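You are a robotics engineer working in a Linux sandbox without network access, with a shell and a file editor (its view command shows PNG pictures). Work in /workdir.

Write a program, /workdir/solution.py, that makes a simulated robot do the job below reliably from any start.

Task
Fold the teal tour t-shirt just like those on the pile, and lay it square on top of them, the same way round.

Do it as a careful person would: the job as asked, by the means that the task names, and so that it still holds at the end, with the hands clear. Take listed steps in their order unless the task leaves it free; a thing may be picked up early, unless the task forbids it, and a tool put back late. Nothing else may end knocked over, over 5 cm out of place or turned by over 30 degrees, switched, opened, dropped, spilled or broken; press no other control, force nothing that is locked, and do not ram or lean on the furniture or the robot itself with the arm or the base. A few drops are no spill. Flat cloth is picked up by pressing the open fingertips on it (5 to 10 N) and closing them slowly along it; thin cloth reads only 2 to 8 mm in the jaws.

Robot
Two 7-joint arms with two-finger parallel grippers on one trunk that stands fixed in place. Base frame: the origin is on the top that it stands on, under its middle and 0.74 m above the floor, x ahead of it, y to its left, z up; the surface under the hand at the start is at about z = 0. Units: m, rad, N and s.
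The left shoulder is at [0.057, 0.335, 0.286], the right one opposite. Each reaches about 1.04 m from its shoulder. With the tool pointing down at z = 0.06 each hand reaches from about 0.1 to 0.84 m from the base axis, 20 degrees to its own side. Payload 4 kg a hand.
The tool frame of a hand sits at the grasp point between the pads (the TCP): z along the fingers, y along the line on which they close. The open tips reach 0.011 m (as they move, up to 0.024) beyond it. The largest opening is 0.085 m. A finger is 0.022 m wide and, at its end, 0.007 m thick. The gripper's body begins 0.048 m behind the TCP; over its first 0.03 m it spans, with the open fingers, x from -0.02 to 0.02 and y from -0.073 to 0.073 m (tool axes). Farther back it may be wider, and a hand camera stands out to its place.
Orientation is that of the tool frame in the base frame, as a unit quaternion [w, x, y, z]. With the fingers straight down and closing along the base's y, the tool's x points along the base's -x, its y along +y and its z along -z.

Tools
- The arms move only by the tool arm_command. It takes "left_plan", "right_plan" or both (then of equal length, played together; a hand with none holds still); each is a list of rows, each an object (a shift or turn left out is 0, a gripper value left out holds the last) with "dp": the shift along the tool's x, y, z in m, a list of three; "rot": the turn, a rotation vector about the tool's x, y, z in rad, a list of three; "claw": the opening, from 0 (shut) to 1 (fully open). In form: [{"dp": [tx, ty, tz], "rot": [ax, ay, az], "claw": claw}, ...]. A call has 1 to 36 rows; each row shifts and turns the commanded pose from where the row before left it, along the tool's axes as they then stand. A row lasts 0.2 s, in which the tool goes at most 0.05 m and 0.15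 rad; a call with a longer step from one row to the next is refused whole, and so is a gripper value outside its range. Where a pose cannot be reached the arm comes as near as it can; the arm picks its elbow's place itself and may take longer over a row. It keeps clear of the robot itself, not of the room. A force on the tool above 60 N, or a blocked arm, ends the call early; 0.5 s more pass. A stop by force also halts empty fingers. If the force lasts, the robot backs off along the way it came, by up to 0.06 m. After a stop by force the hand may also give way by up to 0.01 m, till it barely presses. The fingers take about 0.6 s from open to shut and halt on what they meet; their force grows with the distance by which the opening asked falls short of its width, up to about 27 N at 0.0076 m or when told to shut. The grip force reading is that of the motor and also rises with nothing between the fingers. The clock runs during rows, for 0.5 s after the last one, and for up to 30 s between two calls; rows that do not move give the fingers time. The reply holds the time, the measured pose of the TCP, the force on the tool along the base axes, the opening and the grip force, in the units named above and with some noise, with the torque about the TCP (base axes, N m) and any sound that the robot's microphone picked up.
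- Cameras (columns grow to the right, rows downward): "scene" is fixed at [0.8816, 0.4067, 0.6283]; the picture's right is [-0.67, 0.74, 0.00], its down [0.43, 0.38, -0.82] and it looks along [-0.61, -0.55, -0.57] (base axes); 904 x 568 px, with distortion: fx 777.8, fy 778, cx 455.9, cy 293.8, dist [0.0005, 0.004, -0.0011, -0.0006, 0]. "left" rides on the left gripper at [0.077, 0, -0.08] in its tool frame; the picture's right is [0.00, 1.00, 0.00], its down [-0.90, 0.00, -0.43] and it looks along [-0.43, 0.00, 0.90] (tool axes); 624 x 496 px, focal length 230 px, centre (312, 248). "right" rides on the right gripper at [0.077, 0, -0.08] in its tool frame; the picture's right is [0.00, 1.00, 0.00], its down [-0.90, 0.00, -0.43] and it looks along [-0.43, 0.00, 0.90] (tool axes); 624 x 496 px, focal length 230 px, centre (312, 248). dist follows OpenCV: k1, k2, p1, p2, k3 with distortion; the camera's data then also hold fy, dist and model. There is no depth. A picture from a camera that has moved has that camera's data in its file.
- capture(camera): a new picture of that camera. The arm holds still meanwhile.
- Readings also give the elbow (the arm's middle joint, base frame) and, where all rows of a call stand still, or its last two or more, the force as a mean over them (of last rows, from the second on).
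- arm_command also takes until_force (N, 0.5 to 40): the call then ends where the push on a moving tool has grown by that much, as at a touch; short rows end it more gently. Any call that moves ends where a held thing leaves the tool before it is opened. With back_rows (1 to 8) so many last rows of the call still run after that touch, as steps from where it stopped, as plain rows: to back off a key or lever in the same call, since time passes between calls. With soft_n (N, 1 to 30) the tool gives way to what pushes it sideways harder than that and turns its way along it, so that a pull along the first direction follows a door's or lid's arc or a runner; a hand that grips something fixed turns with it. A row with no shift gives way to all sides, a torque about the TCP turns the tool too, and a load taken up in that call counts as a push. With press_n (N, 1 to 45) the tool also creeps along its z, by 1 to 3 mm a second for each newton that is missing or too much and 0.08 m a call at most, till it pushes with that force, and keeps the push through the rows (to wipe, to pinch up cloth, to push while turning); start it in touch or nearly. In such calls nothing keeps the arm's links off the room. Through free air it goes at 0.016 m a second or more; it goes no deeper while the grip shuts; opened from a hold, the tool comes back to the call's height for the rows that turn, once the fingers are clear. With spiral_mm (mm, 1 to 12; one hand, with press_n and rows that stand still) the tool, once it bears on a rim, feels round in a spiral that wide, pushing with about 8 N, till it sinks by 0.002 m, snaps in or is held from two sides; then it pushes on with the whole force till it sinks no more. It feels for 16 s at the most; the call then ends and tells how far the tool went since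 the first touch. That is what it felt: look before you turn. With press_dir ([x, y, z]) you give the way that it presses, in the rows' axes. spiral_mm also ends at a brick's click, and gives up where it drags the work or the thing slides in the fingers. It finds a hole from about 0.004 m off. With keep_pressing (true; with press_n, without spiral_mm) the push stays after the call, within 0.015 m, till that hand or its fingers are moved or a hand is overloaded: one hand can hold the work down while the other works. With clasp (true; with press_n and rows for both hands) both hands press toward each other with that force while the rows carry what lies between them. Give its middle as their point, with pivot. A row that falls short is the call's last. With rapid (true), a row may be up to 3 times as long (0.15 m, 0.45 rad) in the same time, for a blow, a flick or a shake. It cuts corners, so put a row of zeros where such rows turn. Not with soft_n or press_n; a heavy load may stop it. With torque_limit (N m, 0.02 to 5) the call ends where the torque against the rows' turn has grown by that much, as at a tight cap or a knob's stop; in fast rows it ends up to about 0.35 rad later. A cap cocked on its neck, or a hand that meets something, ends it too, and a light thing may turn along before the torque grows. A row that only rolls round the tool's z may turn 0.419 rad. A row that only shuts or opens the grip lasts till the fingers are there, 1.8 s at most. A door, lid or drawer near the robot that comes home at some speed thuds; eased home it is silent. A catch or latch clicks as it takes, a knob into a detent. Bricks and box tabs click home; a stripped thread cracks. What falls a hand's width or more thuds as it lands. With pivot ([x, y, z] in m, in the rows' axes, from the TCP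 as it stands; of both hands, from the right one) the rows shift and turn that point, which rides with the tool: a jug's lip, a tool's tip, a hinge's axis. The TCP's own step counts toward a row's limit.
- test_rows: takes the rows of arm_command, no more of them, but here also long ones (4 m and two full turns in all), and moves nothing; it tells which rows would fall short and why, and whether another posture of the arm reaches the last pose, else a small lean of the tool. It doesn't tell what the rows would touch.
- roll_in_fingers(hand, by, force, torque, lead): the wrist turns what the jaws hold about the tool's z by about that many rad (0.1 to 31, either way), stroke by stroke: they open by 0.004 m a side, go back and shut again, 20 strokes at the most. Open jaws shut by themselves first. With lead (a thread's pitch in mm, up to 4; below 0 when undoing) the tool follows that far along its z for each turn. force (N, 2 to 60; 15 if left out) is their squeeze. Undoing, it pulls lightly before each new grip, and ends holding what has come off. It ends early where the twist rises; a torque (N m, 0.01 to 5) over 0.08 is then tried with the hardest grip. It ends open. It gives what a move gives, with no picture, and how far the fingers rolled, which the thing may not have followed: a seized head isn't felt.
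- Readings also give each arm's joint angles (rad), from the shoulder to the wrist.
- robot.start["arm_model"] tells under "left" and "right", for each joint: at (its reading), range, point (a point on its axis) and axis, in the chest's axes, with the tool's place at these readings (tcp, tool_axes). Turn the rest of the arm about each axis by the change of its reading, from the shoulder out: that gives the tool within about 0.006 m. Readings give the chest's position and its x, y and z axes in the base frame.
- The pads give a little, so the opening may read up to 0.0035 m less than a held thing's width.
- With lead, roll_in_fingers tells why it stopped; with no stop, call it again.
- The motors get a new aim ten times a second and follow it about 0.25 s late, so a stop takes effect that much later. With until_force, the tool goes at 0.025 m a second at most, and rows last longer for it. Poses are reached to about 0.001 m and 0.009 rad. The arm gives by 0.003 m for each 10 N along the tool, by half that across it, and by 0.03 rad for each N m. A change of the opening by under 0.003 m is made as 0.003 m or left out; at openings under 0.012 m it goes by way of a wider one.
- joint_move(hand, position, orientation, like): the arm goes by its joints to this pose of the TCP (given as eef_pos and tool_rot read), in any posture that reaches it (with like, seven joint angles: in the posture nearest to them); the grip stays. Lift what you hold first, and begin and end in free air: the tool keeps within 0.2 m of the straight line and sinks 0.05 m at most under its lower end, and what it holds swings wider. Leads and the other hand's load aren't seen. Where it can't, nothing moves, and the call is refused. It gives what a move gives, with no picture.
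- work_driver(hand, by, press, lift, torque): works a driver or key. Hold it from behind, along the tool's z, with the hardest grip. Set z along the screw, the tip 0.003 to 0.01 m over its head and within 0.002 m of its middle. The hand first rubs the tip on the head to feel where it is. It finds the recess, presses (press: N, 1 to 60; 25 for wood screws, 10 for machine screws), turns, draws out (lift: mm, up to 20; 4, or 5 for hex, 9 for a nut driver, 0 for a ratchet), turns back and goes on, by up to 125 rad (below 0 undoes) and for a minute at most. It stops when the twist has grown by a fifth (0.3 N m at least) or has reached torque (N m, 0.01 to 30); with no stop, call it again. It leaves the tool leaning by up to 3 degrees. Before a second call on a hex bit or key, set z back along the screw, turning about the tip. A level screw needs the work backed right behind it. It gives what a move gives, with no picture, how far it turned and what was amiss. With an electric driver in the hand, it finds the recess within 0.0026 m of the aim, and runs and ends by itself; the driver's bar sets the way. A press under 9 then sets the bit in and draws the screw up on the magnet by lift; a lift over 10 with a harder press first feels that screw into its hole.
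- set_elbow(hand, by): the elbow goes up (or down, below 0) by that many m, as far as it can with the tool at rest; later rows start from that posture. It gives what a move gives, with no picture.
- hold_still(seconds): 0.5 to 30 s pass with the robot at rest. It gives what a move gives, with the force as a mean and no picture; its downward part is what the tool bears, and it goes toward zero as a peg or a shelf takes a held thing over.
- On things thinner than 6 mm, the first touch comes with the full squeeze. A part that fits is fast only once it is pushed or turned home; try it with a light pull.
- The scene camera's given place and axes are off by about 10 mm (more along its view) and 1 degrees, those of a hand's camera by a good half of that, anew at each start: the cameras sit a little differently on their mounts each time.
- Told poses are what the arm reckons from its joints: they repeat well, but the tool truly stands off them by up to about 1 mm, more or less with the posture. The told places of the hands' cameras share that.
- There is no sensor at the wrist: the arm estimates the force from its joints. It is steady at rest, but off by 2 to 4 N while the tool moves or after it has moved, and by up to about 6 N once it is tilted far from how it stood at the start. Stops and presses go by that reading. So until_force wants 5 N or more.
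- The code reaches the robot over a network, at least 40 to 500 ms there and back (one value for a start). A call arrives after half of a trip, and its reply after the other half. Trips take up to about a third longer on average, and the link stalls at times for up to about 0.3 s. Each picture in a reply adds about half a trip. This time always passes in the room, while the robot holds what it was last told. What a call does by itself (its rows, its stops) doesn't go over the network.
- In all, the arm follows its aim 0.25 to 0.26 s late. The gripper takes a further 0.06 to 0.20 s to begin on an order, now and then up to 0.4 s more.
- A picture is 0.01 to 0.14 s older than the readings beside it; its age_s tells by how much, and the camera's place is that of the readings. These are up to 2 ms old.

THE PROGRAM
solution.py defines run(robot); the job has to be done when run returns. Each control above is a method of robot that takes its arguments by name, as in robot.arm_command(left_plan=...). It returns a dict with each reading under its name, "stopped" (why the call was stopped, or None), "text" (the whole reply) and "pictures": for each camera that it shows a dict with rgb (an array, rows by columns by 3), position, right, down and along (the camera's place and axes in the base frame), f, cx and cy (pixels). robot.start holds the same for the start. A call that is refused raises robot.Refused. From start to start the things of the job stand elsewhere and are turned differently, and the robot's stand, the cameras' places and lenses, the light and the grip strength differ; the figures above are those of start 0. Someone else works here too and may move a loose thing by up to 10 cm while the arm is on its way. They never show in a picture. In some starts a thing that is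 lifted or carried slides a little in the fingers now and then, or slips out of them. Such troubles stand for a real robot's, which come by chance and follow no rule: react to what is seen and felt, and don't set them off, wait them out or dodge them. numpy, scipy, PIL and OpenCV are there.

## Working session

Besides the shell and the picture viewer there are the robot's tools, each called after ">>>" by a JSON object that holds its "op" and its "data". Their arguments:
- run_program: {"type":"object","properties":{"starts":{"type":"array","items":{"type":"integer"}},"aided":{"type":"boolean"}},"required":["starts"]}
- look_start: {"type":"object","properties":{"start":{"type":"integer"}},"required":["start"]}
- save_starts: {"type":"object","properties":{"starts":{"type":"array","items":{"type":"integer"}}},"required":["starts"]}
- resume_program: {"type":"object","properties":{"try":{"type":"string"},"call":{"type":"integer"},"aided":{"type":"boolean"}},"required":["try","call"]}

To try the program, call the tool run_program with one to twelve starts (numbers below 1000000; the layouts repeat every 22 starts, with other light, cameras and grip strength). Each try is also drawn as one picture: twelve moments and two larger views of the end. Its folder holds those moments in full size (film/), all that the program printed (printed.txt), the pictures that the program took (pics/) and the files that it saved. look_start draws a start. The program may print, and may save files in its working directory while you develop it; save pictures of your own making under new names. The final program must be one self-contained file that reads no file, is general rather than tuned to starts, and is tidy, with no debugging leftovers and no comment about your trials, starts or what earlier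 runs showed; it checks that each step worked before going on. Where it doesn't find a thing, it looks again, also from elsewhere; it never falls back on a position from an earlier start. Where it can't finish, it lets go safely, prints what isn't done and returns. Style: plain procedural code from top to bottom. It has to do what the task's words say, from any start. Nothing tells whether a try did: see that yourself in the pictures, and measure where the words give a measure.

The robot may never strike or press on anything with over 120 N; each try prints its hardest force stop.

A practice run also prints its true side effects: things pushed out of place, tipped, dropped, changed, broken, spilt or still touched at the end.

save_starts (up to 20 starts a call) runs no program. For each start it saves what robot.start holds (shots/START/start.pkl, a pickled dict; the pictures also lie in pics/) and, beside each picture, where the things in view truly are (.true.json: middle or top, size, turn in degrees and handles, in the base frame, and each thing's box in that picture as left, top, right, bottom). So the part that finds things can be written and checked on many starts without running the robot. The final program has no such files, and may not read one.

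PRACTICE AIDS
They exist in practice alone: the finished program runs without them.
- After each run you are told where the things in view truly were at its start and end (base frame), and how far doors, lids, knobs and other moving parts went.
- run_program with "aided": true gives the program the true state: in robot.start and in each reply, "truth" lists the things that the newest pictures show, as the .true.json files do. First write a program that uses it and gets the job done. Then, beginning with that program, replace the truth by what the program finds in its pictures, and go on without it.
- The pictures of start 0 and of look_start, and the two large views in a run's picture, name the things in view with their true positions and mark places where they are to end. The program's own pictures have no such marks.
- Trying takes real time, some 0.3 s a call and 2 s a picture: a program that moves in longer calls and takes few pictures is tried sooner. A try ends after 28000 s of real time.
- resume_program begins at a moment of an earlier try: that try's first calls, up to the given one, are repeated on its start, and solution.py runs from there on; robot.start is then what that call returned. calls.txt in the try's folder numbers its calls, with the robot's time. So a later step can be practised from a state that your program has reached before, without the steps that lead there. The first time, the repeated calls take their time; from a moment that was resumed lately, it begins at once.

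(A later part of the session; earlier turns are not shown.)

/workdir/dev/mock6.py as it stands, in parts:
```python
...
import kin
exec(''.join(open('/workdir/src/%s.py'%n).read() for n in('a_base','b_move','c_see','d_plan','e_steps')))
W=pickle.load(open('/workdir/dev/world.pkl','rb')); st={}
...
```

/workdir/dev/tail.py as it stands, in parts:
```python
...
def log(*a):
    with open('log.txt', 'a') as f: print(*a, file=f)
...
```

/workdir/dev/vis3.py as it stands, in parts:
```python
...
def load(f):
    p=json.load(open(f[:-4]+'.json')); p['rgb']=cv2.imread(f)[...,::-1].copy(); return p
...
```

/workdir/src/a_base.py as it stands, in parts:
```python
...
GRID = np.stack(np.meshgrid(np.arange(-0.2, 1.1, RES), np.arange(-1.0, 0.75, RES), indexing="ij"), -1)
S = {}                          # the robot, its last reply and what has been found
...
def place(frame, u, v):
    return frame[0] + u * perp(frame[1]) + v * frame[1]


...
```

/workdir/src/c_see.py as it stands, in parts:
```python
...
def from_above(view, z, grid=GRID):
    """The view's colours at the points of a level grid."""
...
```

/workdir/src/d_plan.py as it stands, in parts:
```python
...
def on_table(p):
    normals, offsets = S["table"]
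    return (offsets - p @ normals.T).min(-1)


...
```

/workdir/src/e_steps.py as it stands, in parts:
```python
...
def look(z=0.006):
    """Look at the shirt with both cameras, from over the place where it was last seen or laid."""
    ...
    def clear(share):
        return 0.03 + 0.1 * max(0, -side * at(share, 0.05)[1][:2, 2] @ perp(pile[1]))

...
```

View /workdir/pics/z0.png

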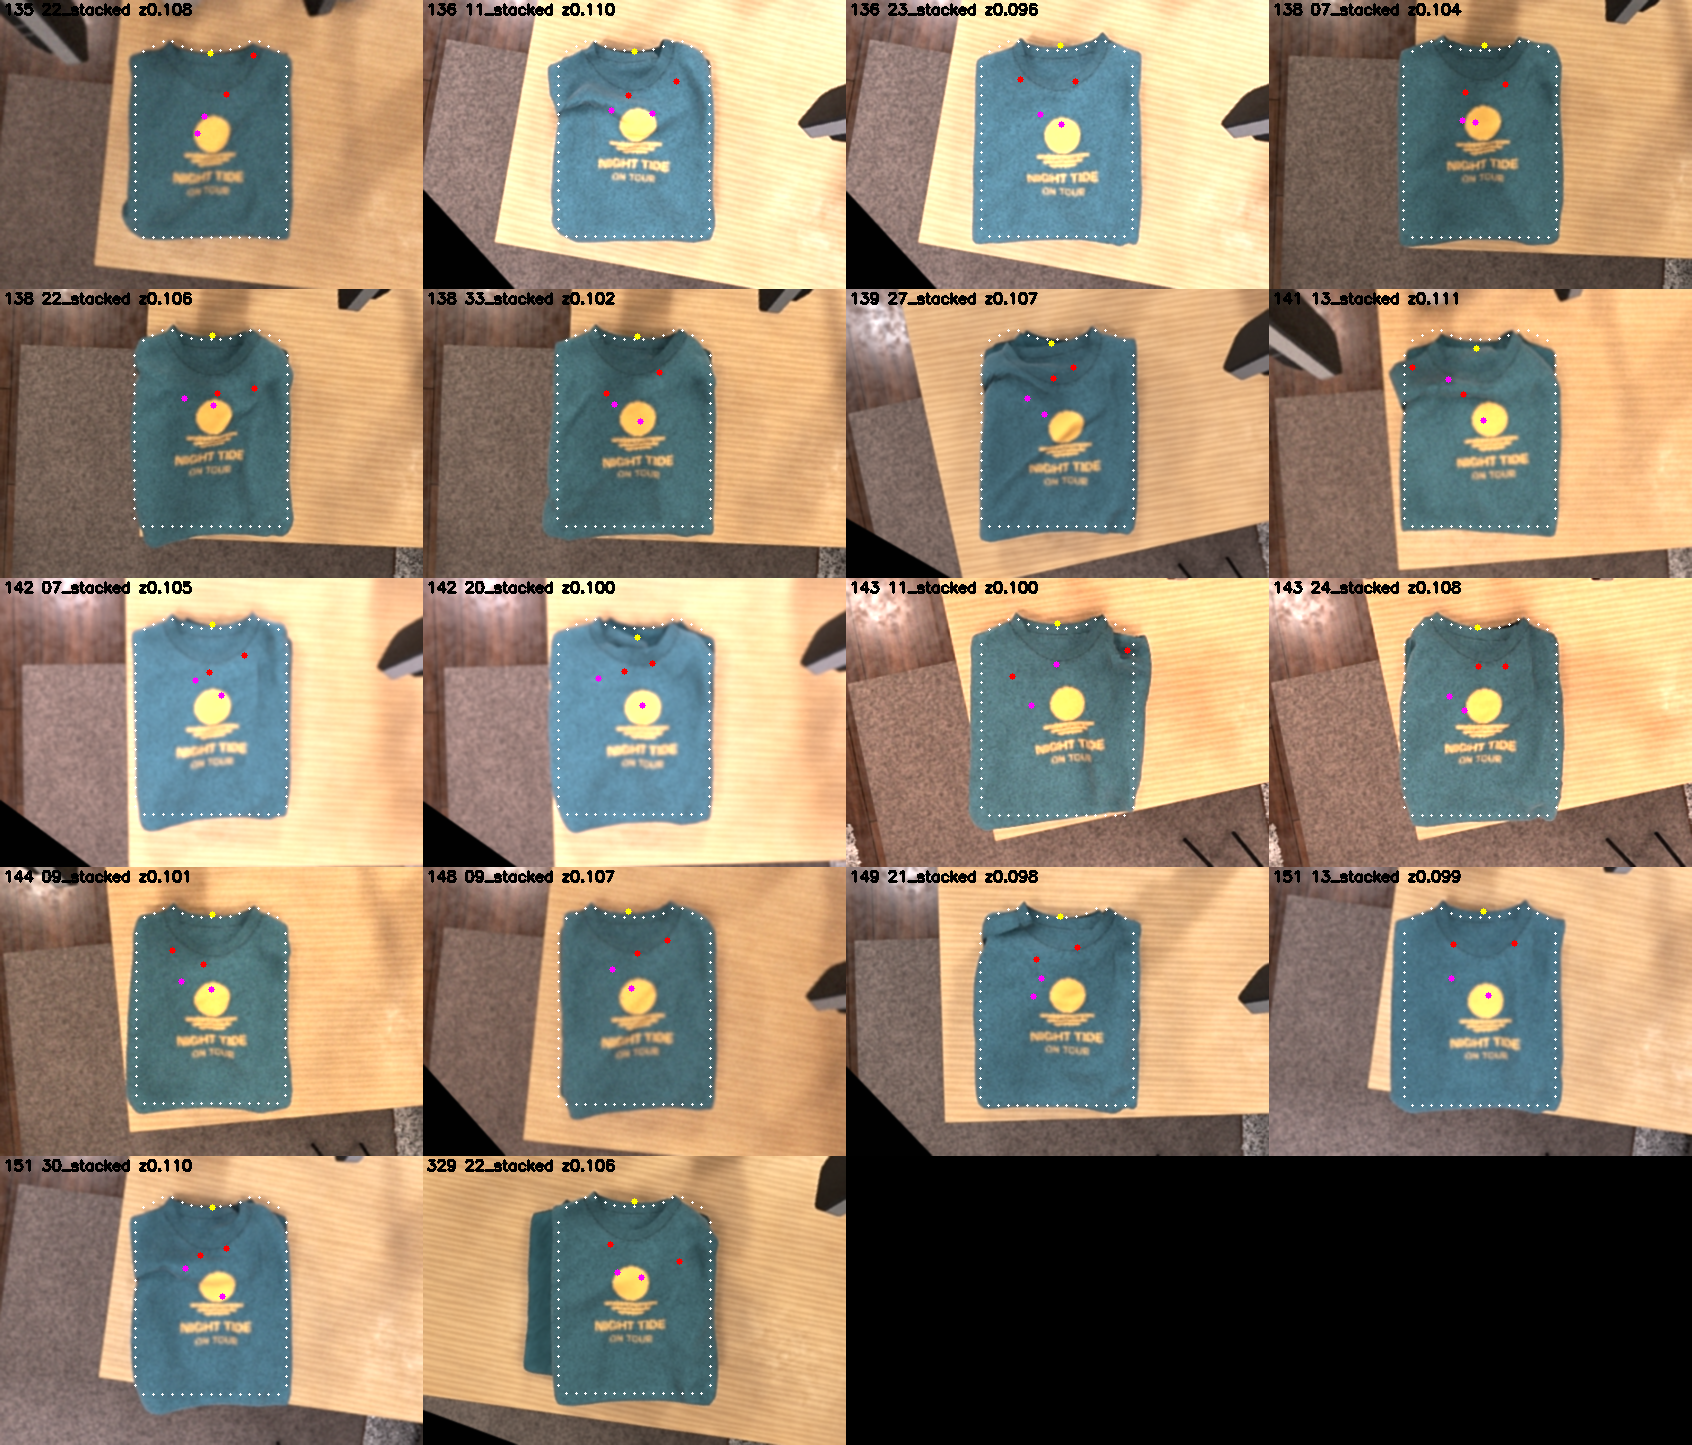

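```bash
cd /workdir; for s in 329 136 139 149; do echo "#### $s"; grep -v '     Q' runs/021_start$s/log.txt | grep -E "slide|SLID|LAYERS|PILEFIT" | cut -c1-230 | tail -22; done; grep -B8 -A6 "blocked" runs/021_start148/log.txt | cut -c1-240 | head -40
```

```text
#### 329
  PILEFIT [0.535, -0.706] 94.8 [0.274, 0.358, 0.057] margins [0.07, 0.078, 0.088, 0.099, 0.029, 0.067, 0.069, 0.056]
  PILEFIT [0.535, -0.706] 94.8 [0.274, 0.358, 0.057] margins [0.07, 0.078, 0.088, 0.099, 0.029, 0.067, 0.069, 0.056]
  PILEFIT [0.535, -0.707] 95.0 [0.274, 0.358, 0.057] margins [0.07, 0.078, 0.088, 0.099, 0.029, 0.067, 0.069, 0.056]
  PILEFIT [0.534, -0.706] 94.7 [0.274, 0.358, 0.057] margins [0.07, 0.078, 0.088, 0.099, 0.029, 0.067, 0.069, 0.056]
  PILEFIT [0.534, -0.706] 94.8 [0.274, 0.358, 0.057] margins [0.07, 0.078, 0.088, 0.099, 0.029, 0.067, 0.069, 0.056]
== slide [([0.536, -0.708, 0.049], 94.0)]
232 travel<slide_pile r w4916 t 773.5  | l [0.25, 0.66, 0.45] F[0, 0, 0] g0.0852 | r [0.557, -0.892, 0.184] F[2, 0, 0] g0.0852
233 travel<slide_pile l w4917 t 774.8  | l [0.25, 0.66, 0.45] F[0, 0, 0] g0.0852 | r [0.557, -0.892, 0.184] F[2, 0, 0] g0.0852
234 slide_pile<stack /9 w4919 t 777.9  | l [0.25, 0.66, 0.45] F[0, 0, 0] g0.0852 | r [0.558, -0.894, 0.007] F[0, -2, -2] g0.0852
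235 slide_pile<stack /25 w4928 t 783.8  | l [0.25, 0.66, 0.45] F[1, 0, 0] g0.0852 | r [0.543, -0.559, 0.008] F[3, -9, 12] g0.0879
236 slide_pile<stack /7 w4931 t 786.9  | l [0.25, 0.66, 0.45] F[1, 1, 0] g0.0852 | r [0.546, -0.575, 0.167] F[3, -2, 2] g0.0852
  SLID [0.508, -0.399] 99.4
  LAYERS [([0.516, -0.422, 0.05], 98.0)]
  PILEFIT [0.514, -0.423] 97.9 [0.274, 0.358, 0.057] margins [0.068, 0.078, 0.084, 0.069, 0.018, 0.049, 0.069, 0.057]
#### 136
  PILEFIT [0.785, -0.26] 145.2 [0.273, 0.356, 0.057] margins [0.076, 0.076, 0.085, 0.048, 0.037, 0.061, 0.044, 0.053]
== slide [([0.79, -0.262, 0.049], 144.0)]
118 travel<slide_pile r w2487 t 375.2  | l [0.367, 0.262, 0.5] F[2, 2, 0] g0.0852 | r [0.976, -0.383, 0.198] F[-3, 1, 2] g0.0852
119 travel<slide_pile l w2492 t 379.5  | l [0.25, 0.66, 0.45] F[0, -1, 0] g0.0852 | r [0.976, -0.383, 0.199] F[-1, 0, 2] g0.0852
120 slide_pile<stack /9 w2497 t 382.4  | l [0.25, 0.66, 0.45] F[0, -1, 0] g0.0852 | r [0.977, -0.384, 0.022] F[-1, 1, 3] g0.0852
121 slide_pile<stack /13 w2506 t 386.0  | l [0.25, 0.66, 0.45] F[0, -1, 0] g0.0852 | r [0.898, -0.315, 0.019] F[2, -4, 5] g0.0852
122 slide_pile<stack /9 w2511 t 388.7  | l [0.25, 0.66, 0.45] F[0, -1, 0] g0.0852 | r [0.954, -0.345, 0.191] F[-1, 3, 0] g0.0852
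  SLID [0.759, -0.242] 149.8
  LAYERS [([0.757, -0.23, 0.049], 145.0)]
  PILEFIT [0.755, -0.23] 145.3 [0.273, 0.356, 0.057] margins [0.076, 0.076, 0.082, 0.035, 0.036, 0.061, 0.04, 0.051]
  PILEFIT [0.756, -0.23] 145.2 [0.273, 0.356, 0.057] margins [0.076, 0.076, 0.082, 0.035, 0.036, 0.061, 0.04, 0.051]
  PILEFIT [0.756, -0.23] 145.4 [0.273, 0.356, 0.057] margins [0.076, 0.076, 0.082, 0.035, 0.036, 0.061, 0.04, 0.051]
  PILEFIT [0.756, -0.23] 145.1 [0.273, 0.356, 0.057] margins [0.076, 0.076, 0.082, 0.035, 0.036, 0.061, 0.04, 0.051]
  PILEFIT [0.756, -0.23] 145.2 [0.273, 0.356, 0.057] margins [0.076, 0.076, 0.082, 0.035, 0.036, 0.061, 0.04, 0.051]
== slide [([0.757, -0.23, 0.049], 145.0)]
291 travel<slide_pile l w5605 t 929.5  | l [0.25, 0.66, 0.45] F[0, 0, 0] g0.0852 | r [0.653, -0.249, 0.45] F[-3, -1, 2] g0.0852
292 travel<slide_pile r w5612 t 936.2  | l [0.25, 0.66, 0.45] F[0, 0, 0] g0.0852 | r [0.609, -0.118, 0.177] F[-1, 1, 0] g0.0852
293 slide_pile<withdraw /9 w5615 t 938.9  | l [0.25, 0.66, 0.45] F[0, 0, 0] g0.0852 | r [0.608, -0.119, 0.0] F[0, 0, 0] g0.0852
294 slide_pile<withdraw /11 w5645 t 941.9  | l [0.25, 0.66, 0.45] F[0, 0, 0] g0.0852 | r [0.663, -0.165, -0.0] F[-3, 2, -2] g0.0852
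295 slide_pile<withdraw /7 w5659 t 944.2  | l [0.25, 0.66, 0.45] F[0, 0, 0] g0.0852 | r [0.638, -0.149, 0.177] F[-2, -1, 1] g0.0852
  SLID [0.785, -0.26] 145.2
  LAYERS [([0.776, -0.247, 0.049], 146.0)]
#### 139
  PILEFIT [0.686, -0.374] 118.6 [0.273, 0.357, 0.052] margins [0.059, 0.062, 0.055, 0.053, 0.005, 0.042, 0.011, 0.023]
  PILEFIT [0.695, -0.377] 120.1 [0.273, 0.357, 0.052] margins [0.059, 0.062, 0.055, 0.053, 0.005, 0.042, 0.011, 0.023]
  PILEFIT [0.695, -0.377] 120.1 [0.273, 0.357, 0.052] margins [0.059, 0.062, 0.055, 0.053, 0.005, 0.042, 0.011, 0.023]
== slide [([0.697, -0.378, 0.049], 119.0)]
285 travel<slide_pile r w5905 t 809.8  | l [0.25, 0.66, 0.45] F[2, -3, 1] g0.0851 | r [0.795, -0.534, 0.18] F[-2, -1, 1] g0.0851
286 travel<slide_pile l w5906 t 810.5  | l [0.25, 0.66, 0.45] F[2, -3, 1] g0.0851 | r [0.794, -0.534, 0.181] F[-1, -1, 1] g0.0851
287 slide_pile<stack /9 w5908 t 813.0  | l [0.25, 0.66, 0.45] F[2, -3, 1] g0.0851 | r [0.796, -0.534, 0.01] F[-1, 1, 1] g0.0851
288 slide_pile<stack /11 w5915 t 815.7  | l [0.25, 0.66, 0.45] F[2, -3, 1] g0.0851 | r [0.748, -0.427, 0.009] F[-2, -4, 5] g0.0856
289 slide_pile<stack /7 w5918 t 817.8  | l [0.25, 0.66, 0.45] F[2, -3, 1] g0.0851 | r [0.762, -0.45, 0.173] F[-1, -1, -2] g0.0851
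  SLID [0.653, -0.303] 124.7
  LAYERS [([0.663, -0.308, 0.049], 122.0)]
  PILEFIT [0.661, -0.308] 122.6 [0.273, 0.357, 0.052] margins [0.058, 0.061, 0.049, 0.04, -0.005, 0.044, 0.01, 0.027]
== slide [([0.663, -0.307, 0.049], 122.0), ([0.65, -0.311, 0.029], 122.0), ([0.652, -0.324, 0.009], 118.0)]
334 travel<slide_pile /4 w6339 t 926.7  | l [0.528, -0.096, 0.182] F[1, -1, 0] g0.0851 | r [0.25, -0.66, 0.45] F[-1, 1, 0] g0.0851
335 travel<slide_pile l w6345 t 932.0  | l [0.25, 0.66, 0.45] F[1, -1, -1] g0.0851 | r [0.25, -0.66, 0.45] F[-1, 1, 0] g0.0851
336 travel<slide_pile r w6350 t 937.1  | l [0.25, 0.66, 0.45] F[2, -1, -1] g0.0851 | r [0.568, -0.147, 0.171] F[-1, 0, -2] g0.0851
337 slide_pile<withdraw /9 w6353 t 939.5  | l [0.25, 0.66, 0.45] F[1, -1, -1] g0.0851 | r [0.57, -0.147, 0.0] F[-2, 1, 0] g0.0851
338 slide_pile<withdraw /10 w6385 t 942.0  | l [0.25, 0.66, 0.45] F[2, -1, -1] g0.0851 | r [0.623, -0.236, 0.003] F[-6, 5, 4] g0.0860
339 slide_pile<withdraw /7 w6393 t 944.0  | l [0.25, 0.66, 0.45] F[1, -1, 0] g0.0851 | r [0.61, -0.217, 0.169] F[-1, 1, -2] g0.0849
  SLID [0.695, -0.377] 120.1
  LAYERS [([0.696, -0.367, 0.049], 121.0)]
#### 149
  PILEFIT [0.677, -0.407] 131.7 [0.276, 0.36, 0.054] margins [0.035, 0.035, 0.018, 0.046, -0.011, 0.027, -0.012, 0.014]
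  PILEFIT [0.677, -0.407] 131.8 [0.276, 0.36, 0.054] margins [0.035, 0.035, 0.018, 0.046, -0.011, 0.027, -0.012, 0.014]
  PILEFIT [0.677, -0.407] 131.9 [0.276, 0.36, 0.054] margins [0.035, 0.035, 0.018, 0.046, -0.011, 0.027, -0.012, 0.014]
  PILEFIT [0.677, -0.407] 131.7 [0.276, 0.36, 0.054] margins [0.035, 0.035, 0.018, 0.046, -0.011, 0.027, -0.012, 0.014]
== slide [([0.679, -0.409, 0.049], 131.0)]
223 travel<slide_pile l w4939 t 675.0  | l [0.249, 0.66, 0.45] F[0, 1, -2] g0.0853 | r [0.336, -0.276, 0.5] F[0, 2, 0] g0.0853
224 travel<slide_pile r w4942 t 679.8  | l [0.25, 0.66, 0.45] F[0, 1, -2] g0.0853 | r [0.815, -0.551, 0.183] F[0, 2, 1] g0.0853
225 slide_pile<stack /9 w4944 t 682.5  | l [0.25, 0.66, 0.45] F[0, 1, -2] g0.0853 | r [0.816, -0.551, 0.01] F[0, 3, 2] g0.0853
226 slide_pile<stack /11 w4948 t 685.4  | l [0.249, 0.66, 0.45] F[0, 1, -2] g0.0853 | r [0.753, -0.462, 0.008] F[4, -2, 4] g0.0853
227 slide_pile<stack /7 w4950 t 687.8  | l [0.25, 0.66, 0.45] F[0, 1, -2] g0.0853 | r [0.773, -0.482, 0.174] F[1, 2, 1] g0.0853
  SLID [0.633, -0.358] 136.3
  LAYERS [([0.644, -0.357, 0.049], 133.0)]
  PILEFIT [0.643, -0.356] 133.3 [0.276, 0.36, 0.054] margins [0.035, 0.035, 0.017, 0.03, -0.019, 0.029, -0.01, 0.016]
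== slide [([0.644, -0.357, 0.049], 133.0), ([0.636, -0.364, 0.029], 134.0), ([0.635, -0.371, 0.009], 131.0)]
272 travel<slide_pile /4 w5421 t 815.0  | l [0.472, -0.174, 0.184] F[-1, 0, 0] g0.0853 | r [0.25, -0.66, 0.451] F[1, 1, 0] g0.0853
273 travel<slide_pile l w5428 t 821.8  | l [0.25, 0.66, 0.45] F[-1, 1, -1] g0.0853 | r [0.25, -0.66, 0.451] F[1, 1, 0] g0.0853
274 travel<slide_pile r w5435 t 828.0  | l [0.25, 0.66, 0.45] F[-1, 1, -1] g0.0853 | r [0.52, -0.215, 0.174] F[0, 1, 0] g0.0853
275 slide_pile<withdraw /9 w5439 t 830.5  | l [0.25, 0.66, 0.45] F[-1, 1, -1] g0.0853 | r [0.522, -0.216, -0.0] F[-1, 2, -1] g0.0853
276 slide_pile<withdraw /10 w5471 t 833.2  | l [0.25, 0.66, 0.45] F[-1, 1, -1] g0.0853 | r [0.578, -0.283, 0.003] F[-3, 6, 5] g0.0861
277 slide_pile<withdraw /7 w5485 t 835.5  | l [0.25, 0.66, 0.45] F[-1, 1, -1] g0.0853 | r [0.558, -0.266, 0.172] F[-1, 1, 0] g0.0853
  SLID [0.677, -0.407] 131.7
  LAYERS [([0.672, -0.397, 0.049], 131.0)]
146 travel<view_from l w2392 t 381.7  | l [0.301, 0.065, 0.36] F[-1, -1, 0] g0.0851 | r [0.368, -0.407, 0.34] F[1, 2, -2] g0.0050
     Q [0.77, -0.13, -0.05, 1.78, -0.01, 1.19, 0.01] [-0.04, 0.0, 0.22, 1.67, -0.0, 1.46, 0.01]
  SAVE 13 hang {'own_corners': [[0.417, -0.472, 0.135], [0.357, -0.474, 0.199], [0.38, -0.419, 0.303], [0.406, -0.437, 0.072]], 'neck': [0.387, -0.445, 0.209], 'top_z': 0.357, 'corners': [[0.449, -0.332, 0.099], [0.248, -0.381, 0.2], [0.346
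   REFUSED left [0.339, -0.412, 0.169] it found no way there; nothing moved
   REFUSED left [0.339, -0.412, 0.169] it found no way there; nothing moved
148 travel<pinch /5 w2451 t 385.1  | l [0.352, -0.421, 0.165] F[-21, 34, -11] g0.0452 | r [0.377, -0.434, 0.35] F[21, -33, 9] g0.0050
     Q [1.17, 1.1, -0.15, 0.48, 0.17, 1.21, -0.08] [-0.05, -0.0, 0.22, 1.65, 0.05, 1.44, 0.0]
   ERR [0.021, 0.028]
149 pinch<take /3 w2495 t 386.8 stopped in row 3 (left hand): the arm was blocked; the commanded pose is now the measured one | l [0.319, -0.405, 0.025] F[-2, 1, -4] g0.0452 | r [0.369, -0.407, 0.34] F[2, 0, -3] g0.0036
     Q [1.19, 1.26, -0.16, 0.52, 0.15, 1.15, -0.0] [-0.04, 0.0, 0.21, 1.67, 0.0, 1.47, -0.0]
  MISHAP pinch stopped in row 3 (left hand): the arm was blocked; the commanded pose is now the measured one
== hang
150 hang<spread /13 w2555 t 389.5  | l [0.318, -0.397, 0.149] F[-2, -2, -8] g0.0851 | r [0.369, -0.407, 0.344] F[3, 1, 6] g0.0036
     Q [1.22, 1.29, -0.13, 0.04, 0.11, 1.62, 0.04] [-0.04, 0.0, 0.21, 1.66, 0.0, 1.47, -0.0]
   TEXT time: 389.5 left_eef_pos: [0.317, -0.3931, 0.1729] left_tool_rot: [0.058, 0.803, -0.588, 0.073] left_contact_force: [-2.3, -1.5, -8.0] left_wrist_torque: [0.2, -0.32, -0.05] left_finger_gap: 0.0851 left_grip_force: 0.0 left_joint an
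   ERR [1.097, 0.004]
151 hang<spread /18 w2652 t 394.5  | l [0.32, -0.402, 0.174] F[0, 1, 1] g0.0851 | r [0.369, 0.131, 0.796] F[0, 2, 1] g0.0026
```

```bash
cd /workdir; python3 dev/zoom.py 'runs/021_*' 'halve' 5 0.0021; cp pics/z0.png pics/z1.png; grep -c REFUSED runs/02[01]_*/log.txt | grep -v ":0"; grep -h REFUSED runs/018_*/log.txt runs/02[01]_*/log.txt | cut -c1-150 | head -30
```

```text
25
runs/020_start128/log.txt:4
runs/021_start136/log.txt:2
runs/021_start139/log.txt:2
runs/021_start142/log.txt:2
runs/021_start143/log.txt:2
runs/021_start148/log.txt:4
   REFUSED left [0.25, 0.66, 0.474] it found no way there; nothing moved
   REFUSED left [0.25, 0.66, 0.474] it found no way there; nothing moved
   REFUSED right [0.779, -0.261, 0.229] it found no way there; nothing moved
   REFUSED right [0.779, -0.261, 0.229] it found no way there; nothing moved
   REFUSED right [0.779, -0.261, 0.229] it found no way there; nothing moved
   REFUSED right [0.779, -0.261, 0.229] it found no way there; nothing moved
   REFUSED right [0.771, -0.276, 0.233] it found no way there; nothing moved
   REFUSED right [0.771, -0.276, 0.233] it found no way there; nothing moved
   REFUSED left [0.202, -0.339, 0.164] it found no way there; nothing moved
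   REFUSED left [0.202, -0.339, 0.164] it found no way there; nothing moved
   REFUSED left [0.338, -0.355, 0.165] it found no way there; nothing moved
   REFUSED left [0.338, -0.355, 0.165] it found no way there; nothing moved
   REFUSED right [0.202, -0.187, 0.161] it found no way there; nothing moved
   REFUSED right [0.202, -0.187, 0.161] it found no way there; nothing moved
   REFUSED left [0.339, -0.412, 0.169] it found no way there; nothing moved
   REFUSED left [0.339, -0.412, 0.169] it found no way there; nothing moved
   REFUSED left [0.376, -0.392, 0.171] it found no way there; nothing moved
   REFUSED left [0.376, -0.392, 0.171] it found no way there; nothing moved
```

View /workdir/pics/z1.png

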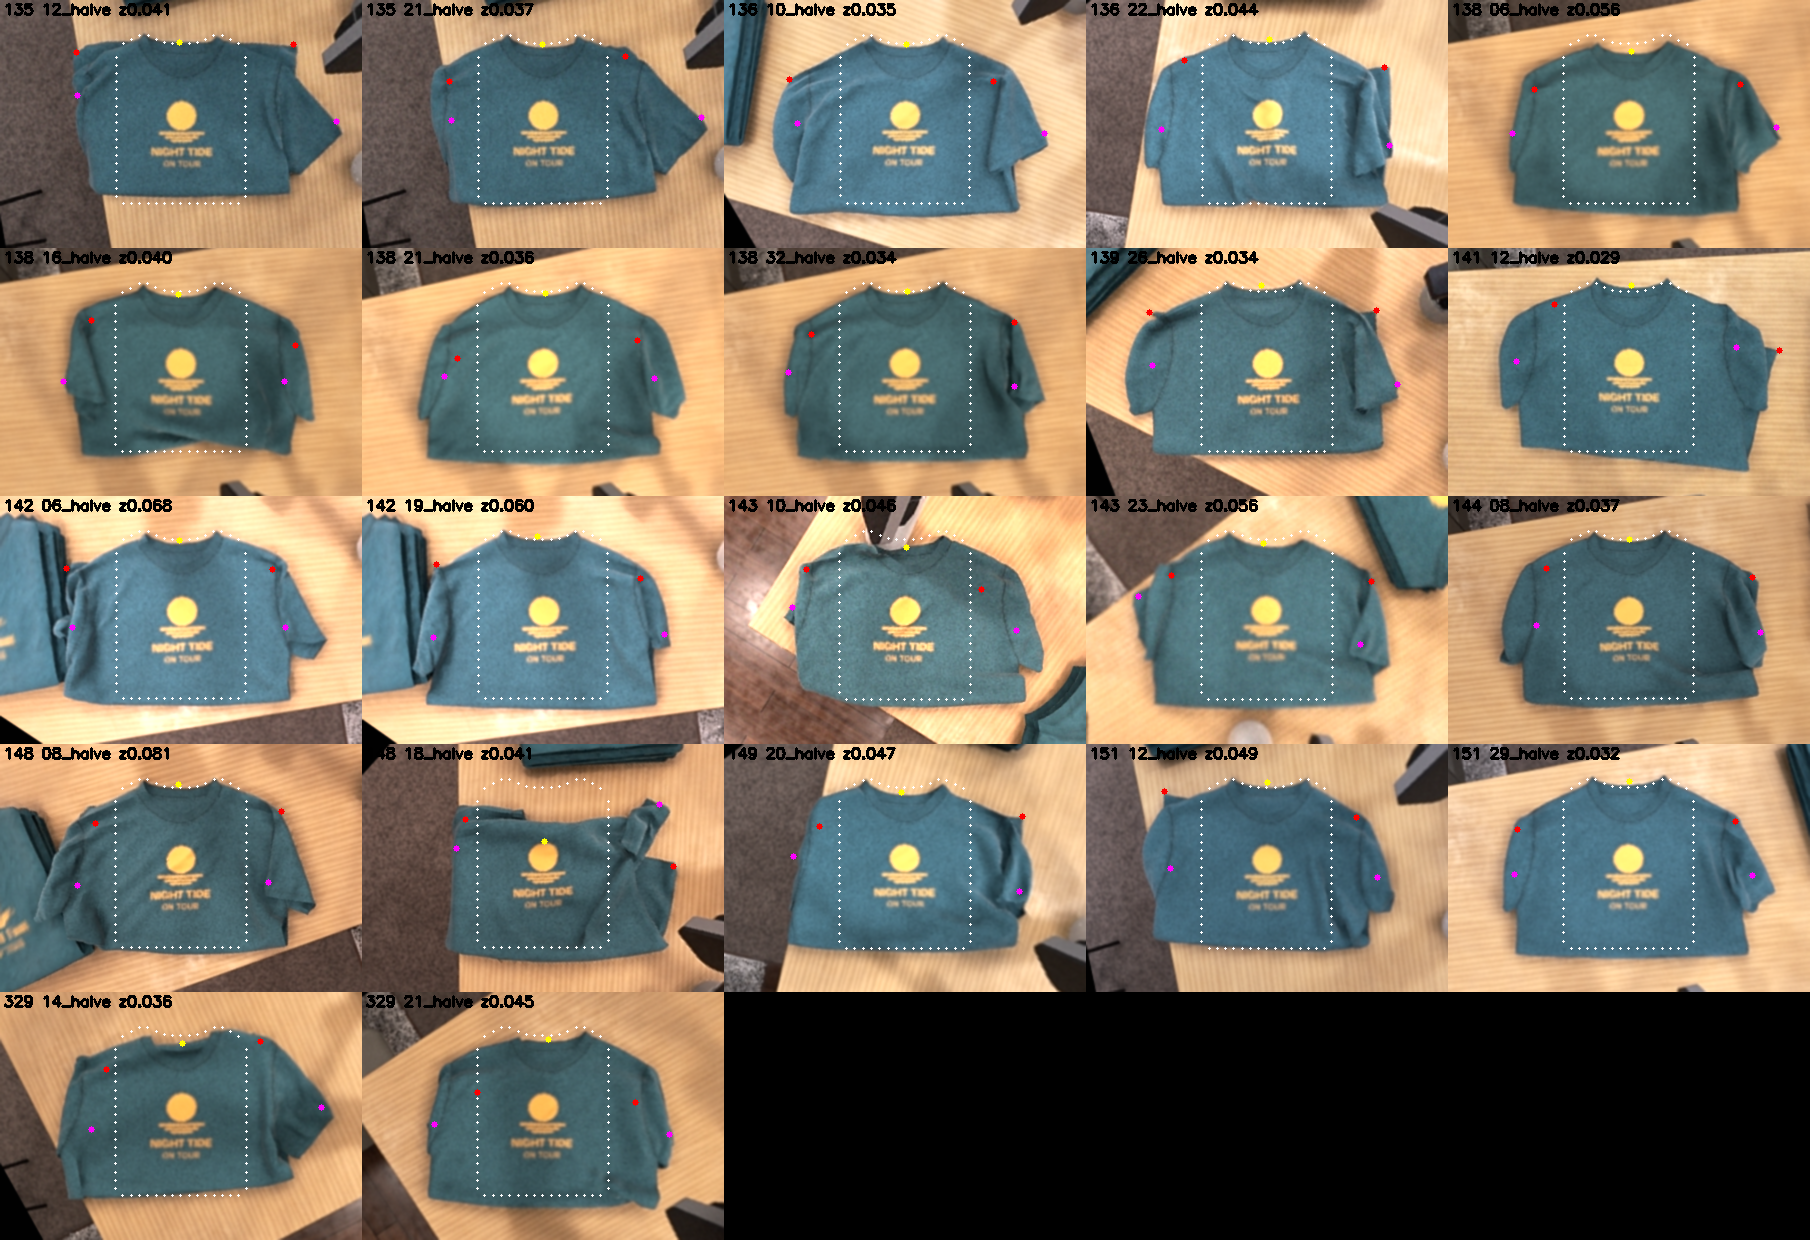

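```bash
cd /workdir; for s in 136 139 142 143 148; do echo "#### $s"; grep -v '     Q' runs/021_start$s/log.txt | grep -B4 -A5 "REFUSED" | cut -c1-200 | grep -v TEXT; done; python3 - <<'E'
import glob,re,cv2,numpy as np
T=[]
for s in (136,139,142,143,148):
    L=open('/workdir/runs/021_start%d/log.txt'%s).read().split('\n'); last=None; seen=set()
    for l in L:
        m=re.match(r'  SAVE (\d+) (\w+)',l)
        if m: last='/workdir/runs/021_start%d/top%02d_%s.png'%(s,int(m.group(1)),m.group(2))
        if ('REFUSED' in l or 'does not hang' in l) and last not in seen:
            seen.add(last); im=cv2.imread(last); cv2.putText(im,last[-22:],(3,16),0,0.6,(0,255,255),1); T.append(im)
T+=[T[0]*0]*(-len(T)%3)
cv2.imwrite('/workdir/pics/t0.png',np.vstack([np.hstack(T[i:i+3]) for i in range(0,len(T),3)]))
E
```

```text
#### 136
172 travel<look l w3157 t 522.0  | l [0.52, -0.035, 0.5] F[-1, 0, -1] g0.0848 | r [0.52, -0.435, 0.5] F[0, 0, 1] g0.0852
173 travel<look r w3158 t 523.1  | l [0.52, -0.035, 0.5] F[-1, 0, -1] g0.0848 | r [0.52, -0.435, 0.5] F[0, 1, 1] g0.0852
  SAVE 14 pick_up {'own_corners': [[0.72, -0.298, 0.064], [0.635, -0.27, 0.068], [0.76, -0.294, 0.08], [0.704, -0.247, 0.06]], 'neck': [0.665, -0.357, 0.062], 'top_z': 0.107, 'corners': [[0.957, -0.19
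176 travel<pick_up l w3168 t 529.8  | l [0.25, 0.66, 0.45] F[2, -2, 0] g0.0848 | r [0.52, -0.435, 0.5] F[0, 1, 1] g0.0852
   REFUSED right [0.771, -0.276, 0.233] it found no way there; nothing moved
   REFUSED right [0.771, -0.276, 0.233] it found no way there; nothing moved
177 travel<pinch /4 w3175 t 534.6  | l [0.25, 0.66, 0.45] F[2, 0, 0] g0.0848 | r [0.766, -0.279, 0.212] F[0, 1, 1] g0.0452
178 pinch<pick_up /2 w3177 t 536.2  | l [0.25, 0.66, 0.45] F[2, 0, 0] g0.0848 | r [0.772, -0.275, 0.136] F[-1, 2, 3] g0.0452
179 pinch<pick_up /17 w3260 t 540.5  | l [0.25, 0.66, 0.45] F[2, 0, 0] g0.0848 | r [0.774, -0.275, 0.071] F[-1, 2, 11] g0.0064
== hang
#### 139
77 travel<look r w1123 t 210.7  | l [0.335, -0.102, 0.5] F[0, 0, 1] g0.0400 | r [0.335, -0.501, 0.5] F[-2, 0, 0] g0.0405
  SAVE 7 lay_between {'own_corners': [[0.363, 0.084, 0.002], [0.185, -0.339, 0.002], [0.506, -0.612, 0.017], [0.728, -0.017, 0.007]], 'neck': [0.503, -0.315, 0.041], 'top_z': 0.088, 'corners': [[0.769
  COLLAR 0.0063 [0.671, -0.224, 2.03, 0.102, 0.918, 0.967]
80 travel<spread r w1129 t 213.2  | l [0.335, -0.102, 0.5] F[0, 0, 1] g0.0400 | r [0.25, -0.66, 0.449] F[-2, 0, 0] g0.0405
   REFUSED left [0.202, -0.339, 0.164] it found no way there; nothing moved
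   REFUSED left [0.202, -0.339, 0.164] it found no way there; nothing moved
81 travel<pinch /8 w1133 t 216.5  | l [0.213, -0.318, 0.169] F[0, -1, 0] g0.0453 | r [0.25, -0.66, 0.45] F[-2, 0, 0] g0.0405
   ERR [0.038, 0.001]
82 pinch<take /3 w1133 t 217.3  | l [0.213, -0.319, 0.168] F[0, 0, 0] g0.0453 | r [0.25, -0.66, 0.45] F[-2, 0, 0] g0.0405
#### 142
   ERR [0.0, 0.013]
107 hang<spread /14 w1469 t 285.2  | l [0.25, 0.66, 0.45] F[1, 0, 0] g0.0851 | r [0.389, -0.371, 0.341] F[0, 0, -1] g0.0032
108 travel<view_from l w1530 t 290.5  | l [0.312, 0.096, 0.36] F[0, 1, 1] g0.0851 | r [0.389, -0.37, 0.34] F[1, 0, -1] g0.0032
  SAVE 10 hang {'own_corners': [[0.428, -0.44, 0.142], [0.367, -0.456, 0.095], [0.315, -0.393, 0.001], [0.464, -0.401, 0.073]], 'neck': [0.407, -0.406, 0.206], 'top_z': 0.356, 'corners': [[0.462, -0.2
   REFUSED left [0.338, -0.355, 0.165] it found no way there; nothing moved
   REFUSED left [0.338, -0.355, 0.165] it found no way there; nothing moved
110 travel<pinch /4 w1573 t 293.4  | l [0.339, -0.35, 0.146] F[-1, 1, 2] g0.0453 | r [0.389, -0.371, 0.34] F[0, 0, -1] g0.0032
111 pinch<take /2 w1583 t 294.1  | l [0.339, -0.35, 0.144] F[-1, 1, 2] g0.0453 | r [0.39, -0.371, 0.339] F[0, 0, -2] g0.0032
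   ERR [0.078, 0.0]
#### 143
  COLLAR 0.0031 [0.085, -0.299, -0.189, 0.46, 0.307, 1.066]
  HALVED L 0.347 top [0.067, 0.023, 0.017, 0.017, -0.003, 0.013, 0.038] corners [[-0.212, 0.066], [0.235, 0.054], [-0.198, 0.327], [0.266, 0.327]] hem [[-0.203, 0.076], [0.167, 0.097]] sleeves [[-0.22
== stack
121 travel<pinch l w2559 t 370.3  | l [0.439, -0.26, 0.135] F[0, -1, 0] g0.0851 | r [0.3, -0.528, 0.5] F[3, 0, 1] g0.0851
   REFUSED right [0.202, -0.187, 0.161] it found no way there; nothing moved
   REFUSED right [0.202, -0.187, 0.161] it found no way there; nothing moved
122 travel<pinch /4 w2593 t 373.3  | l [0.439, -0.26, 0.136] F[1, -1, 0] g0.0851 | r [0.202, -0.202, 0.154] F[2, 0, 2] g0.0604
   ERR [0.001, 0.02]
123 pinch<lift_line /3 w2613 t 375.0  | l [0.438, -0.259, 0.061] F[-1, 1, 1] g0.0600 | r [0.197, -0.19, 0.063] F[1, 2, -1] g0.0604
124 pinch<lift_line /16 w2691 t 379.5  | l [0.437, -0.262, 0.005] F[-2, 0, 7] g0.0065 | r [0.202, -0.191, 0.006] F[4, -1, 12] g0.0076
#### 148
144 hang<spread /22 w2265 t 372.0  | l [0.25, 0.66, 0.45] F[-1, -2, 0] g0.0851 | r [0.369, 0.132, 0.795] F[0, 0, -1] g0.0056
145 hang<spread /14 w2324 t 376.2  | l [0.25, 0.66, 0.45] F[-1, -2, 0] g0.0851 | r [0.368, -0.408, 0.34] F[1, 2, -2] g0.0050
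146 travel<view_from l w2392 t 381.7  | l [0.301, 0.065, 0.36] F[-1, -1, 0] g0.0851 | r [0.368, -0.407, 0.34] F[1, 2, -2] g0.0050
  SAVE 13 hang {'own_corners': [[0.417, -0.472, 0.135], [0.357, -0.474, 0.199], [0.38, -0.419, 0.303], [0.406, -0.437, 0.072]], 'neck': [0.387, -0.445, 0.209], 'top_z': 0.357, 'corners': [[0.449, -0.3
   REFUSED left [0.339, -0.412, 0.169] it found no way there; nothing moved
   REFUSED left [0.339, -0.412, 0.169] it found no way there; nothing moved
148 travel<pinch /5 w2451 t 385.1  | l [0.352, -0.421, 0.165] F[-21, 34, -11] g0.0452 | r [0.377, -0.434, 0.35] F[21, -33, 9] g0.0050
   ERR [0.021, 0.028]
149 pinch<take /3 w2495 t 386.8 stopped in row 3 (left hand): the arm was blocked; the commanded pose is now the measured one | l [0.319, -0.405, 0.025] F[-2, 1, -4] g0.0452 | r [0.369, -0.407, 0.34] 
  MISHAP pinch stopped in row 3 (left hand): the arm was blocked; the commanded pose is now the measured one
== hang
--
   ERR [0.0, 0.176]
153 travel<view_from l w2785 t 403.4  | l [0.301, 0.065, 0.36] F[-2, -1, -1] g0.0851 | r [0.368, -0.274, 0.456] F[0, 2, -2] g0.0026
  SAVE 14 hang {'own_corners': [[0.47, -0.295, 0.255], [0.376, -0.342, 0.271], [0.396, -0.284, 0.407], [0.453, -0.277, 0.195]], 'neck': [0.409, -0.314, 0.328], 'top_z': 0.472, 'corners': [[0.431, -0.1
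   REFUSED left [0.376, -0.392, 0.171] it found no way there; nothing moved
   REFUSED left [0.376, -0.392, 0.171] it found no way there; nothing moved
155 travel<pinch /4 w2823 t 405.8  | l [0.358, -0.274, 0.205] F[-1, 1, 0] g0.0452 | r [0.368, -0.274, 0.456] F[1, 1, -2] g0.0026
   ERR [0.138, 0.0]
156 pinch<take /5 w2836 t 406.6  | l [0.359, -0.274, 0.206] F[-1, 2, -1] g0.0452 | r [0.368, -0.274, 0.456] F[2, 1, -2] g0.0026
```

View /workdir/pics/t0.png

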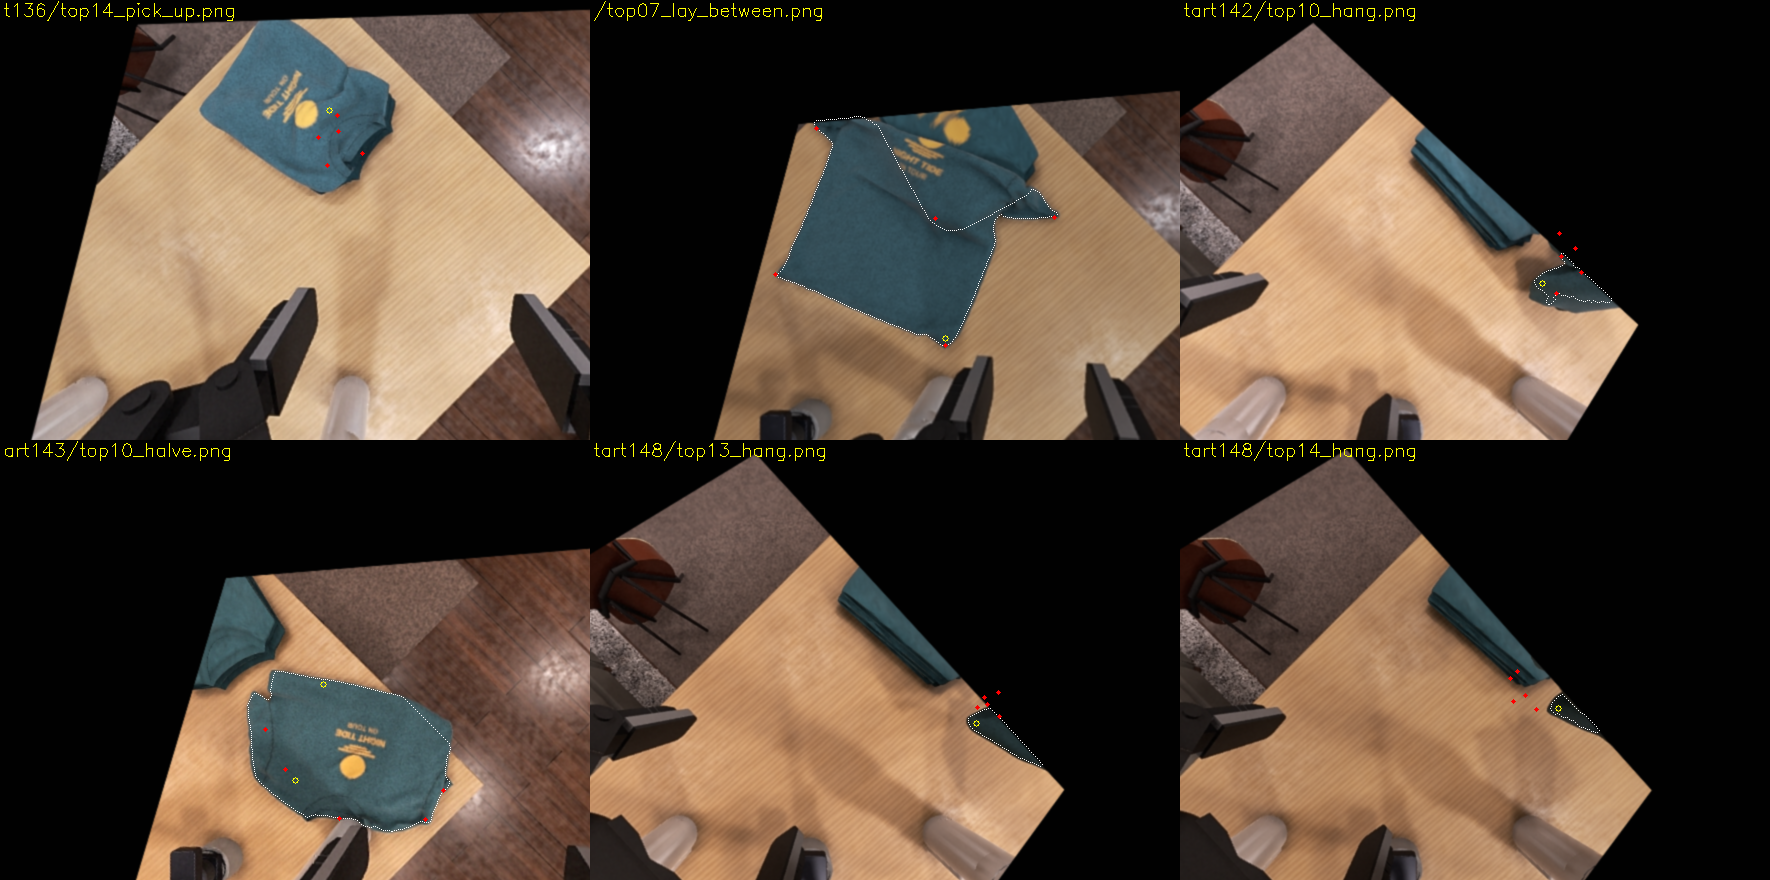

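```bash
cd /workdir; cat > dev/wr.py <<'E'
import sys,glob,pickle,re,os
exec(''.join(open('/workdir/src/%s.py'%n).read() for n in('a_base','b_move','c_see','d_plan','e_steps')))
T=[]
for f in sorted(sum([glob.glob(g) for g in sys.argv[1:]],[])):
    L=pickle.load(open(f,'rb')); S.clear(); S.update(L['S']); S['inside']=on_table(GRID); P=S['pile']
    res=0.00125; v,u=np.meshgrid(np.arange(-0.03,0.40,res),np.arange(-0.17,0.17,res),indexing='ij')
    im=from_above(L['data'][0],S['top']+0.022,place(P,u[...,None],v[...,None]))
    g=np.log(im[...,2]); ink=ndi.binary_dilation(im[...,0]>0.8*im[...,2],iterations=5)
    zone=(abs(u)<0.118)&(v>0.04)&(v<0.335)&(np.hypot(u/0.1,v/0.105)>1)&~ink
    w=(~ink).astype(float); sm=lambda s:ndi.gaussian_filter(g*w,s)/np.maximum(ndi.gaussian_filter(w,s),1e-3)
    d=sm(2)-sm(8); sc=[np.percentile(-d[zone],99.5),np.percentile(-d[zone],98),(d[zone]<-0.08).sum()*res**2*1e4]
    out=np.uint8(np.clip(im*110/np.median(im[...,1][zone]),0,255))[...,::-1].copy(); out[zone&(d<-0.08)]=(0,0,255)
    cv2.putText(out,'%s %.2f %.2f %.1f'%((re.sub(r'.*start(\d+)/look(\d+).*',r'\1_\2',f),*sc)),(2,14),0,0.5,(255,255,255),1); T.append((sc[2],out))
T=[t[1] for t in sorted(T,key=lambda t:t[0])]; T+=[T[0]*0]*(-len(T)%7)
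cv2.imwrite('pics/z0.png',np.vstack([np.hstack(T[i:i+7]) for i in range(0,len(T),7)]))
E
python3 dev/wr.py 'runs/02[01]_*/look*stacked.pkl'
```

```text
(no output)
```

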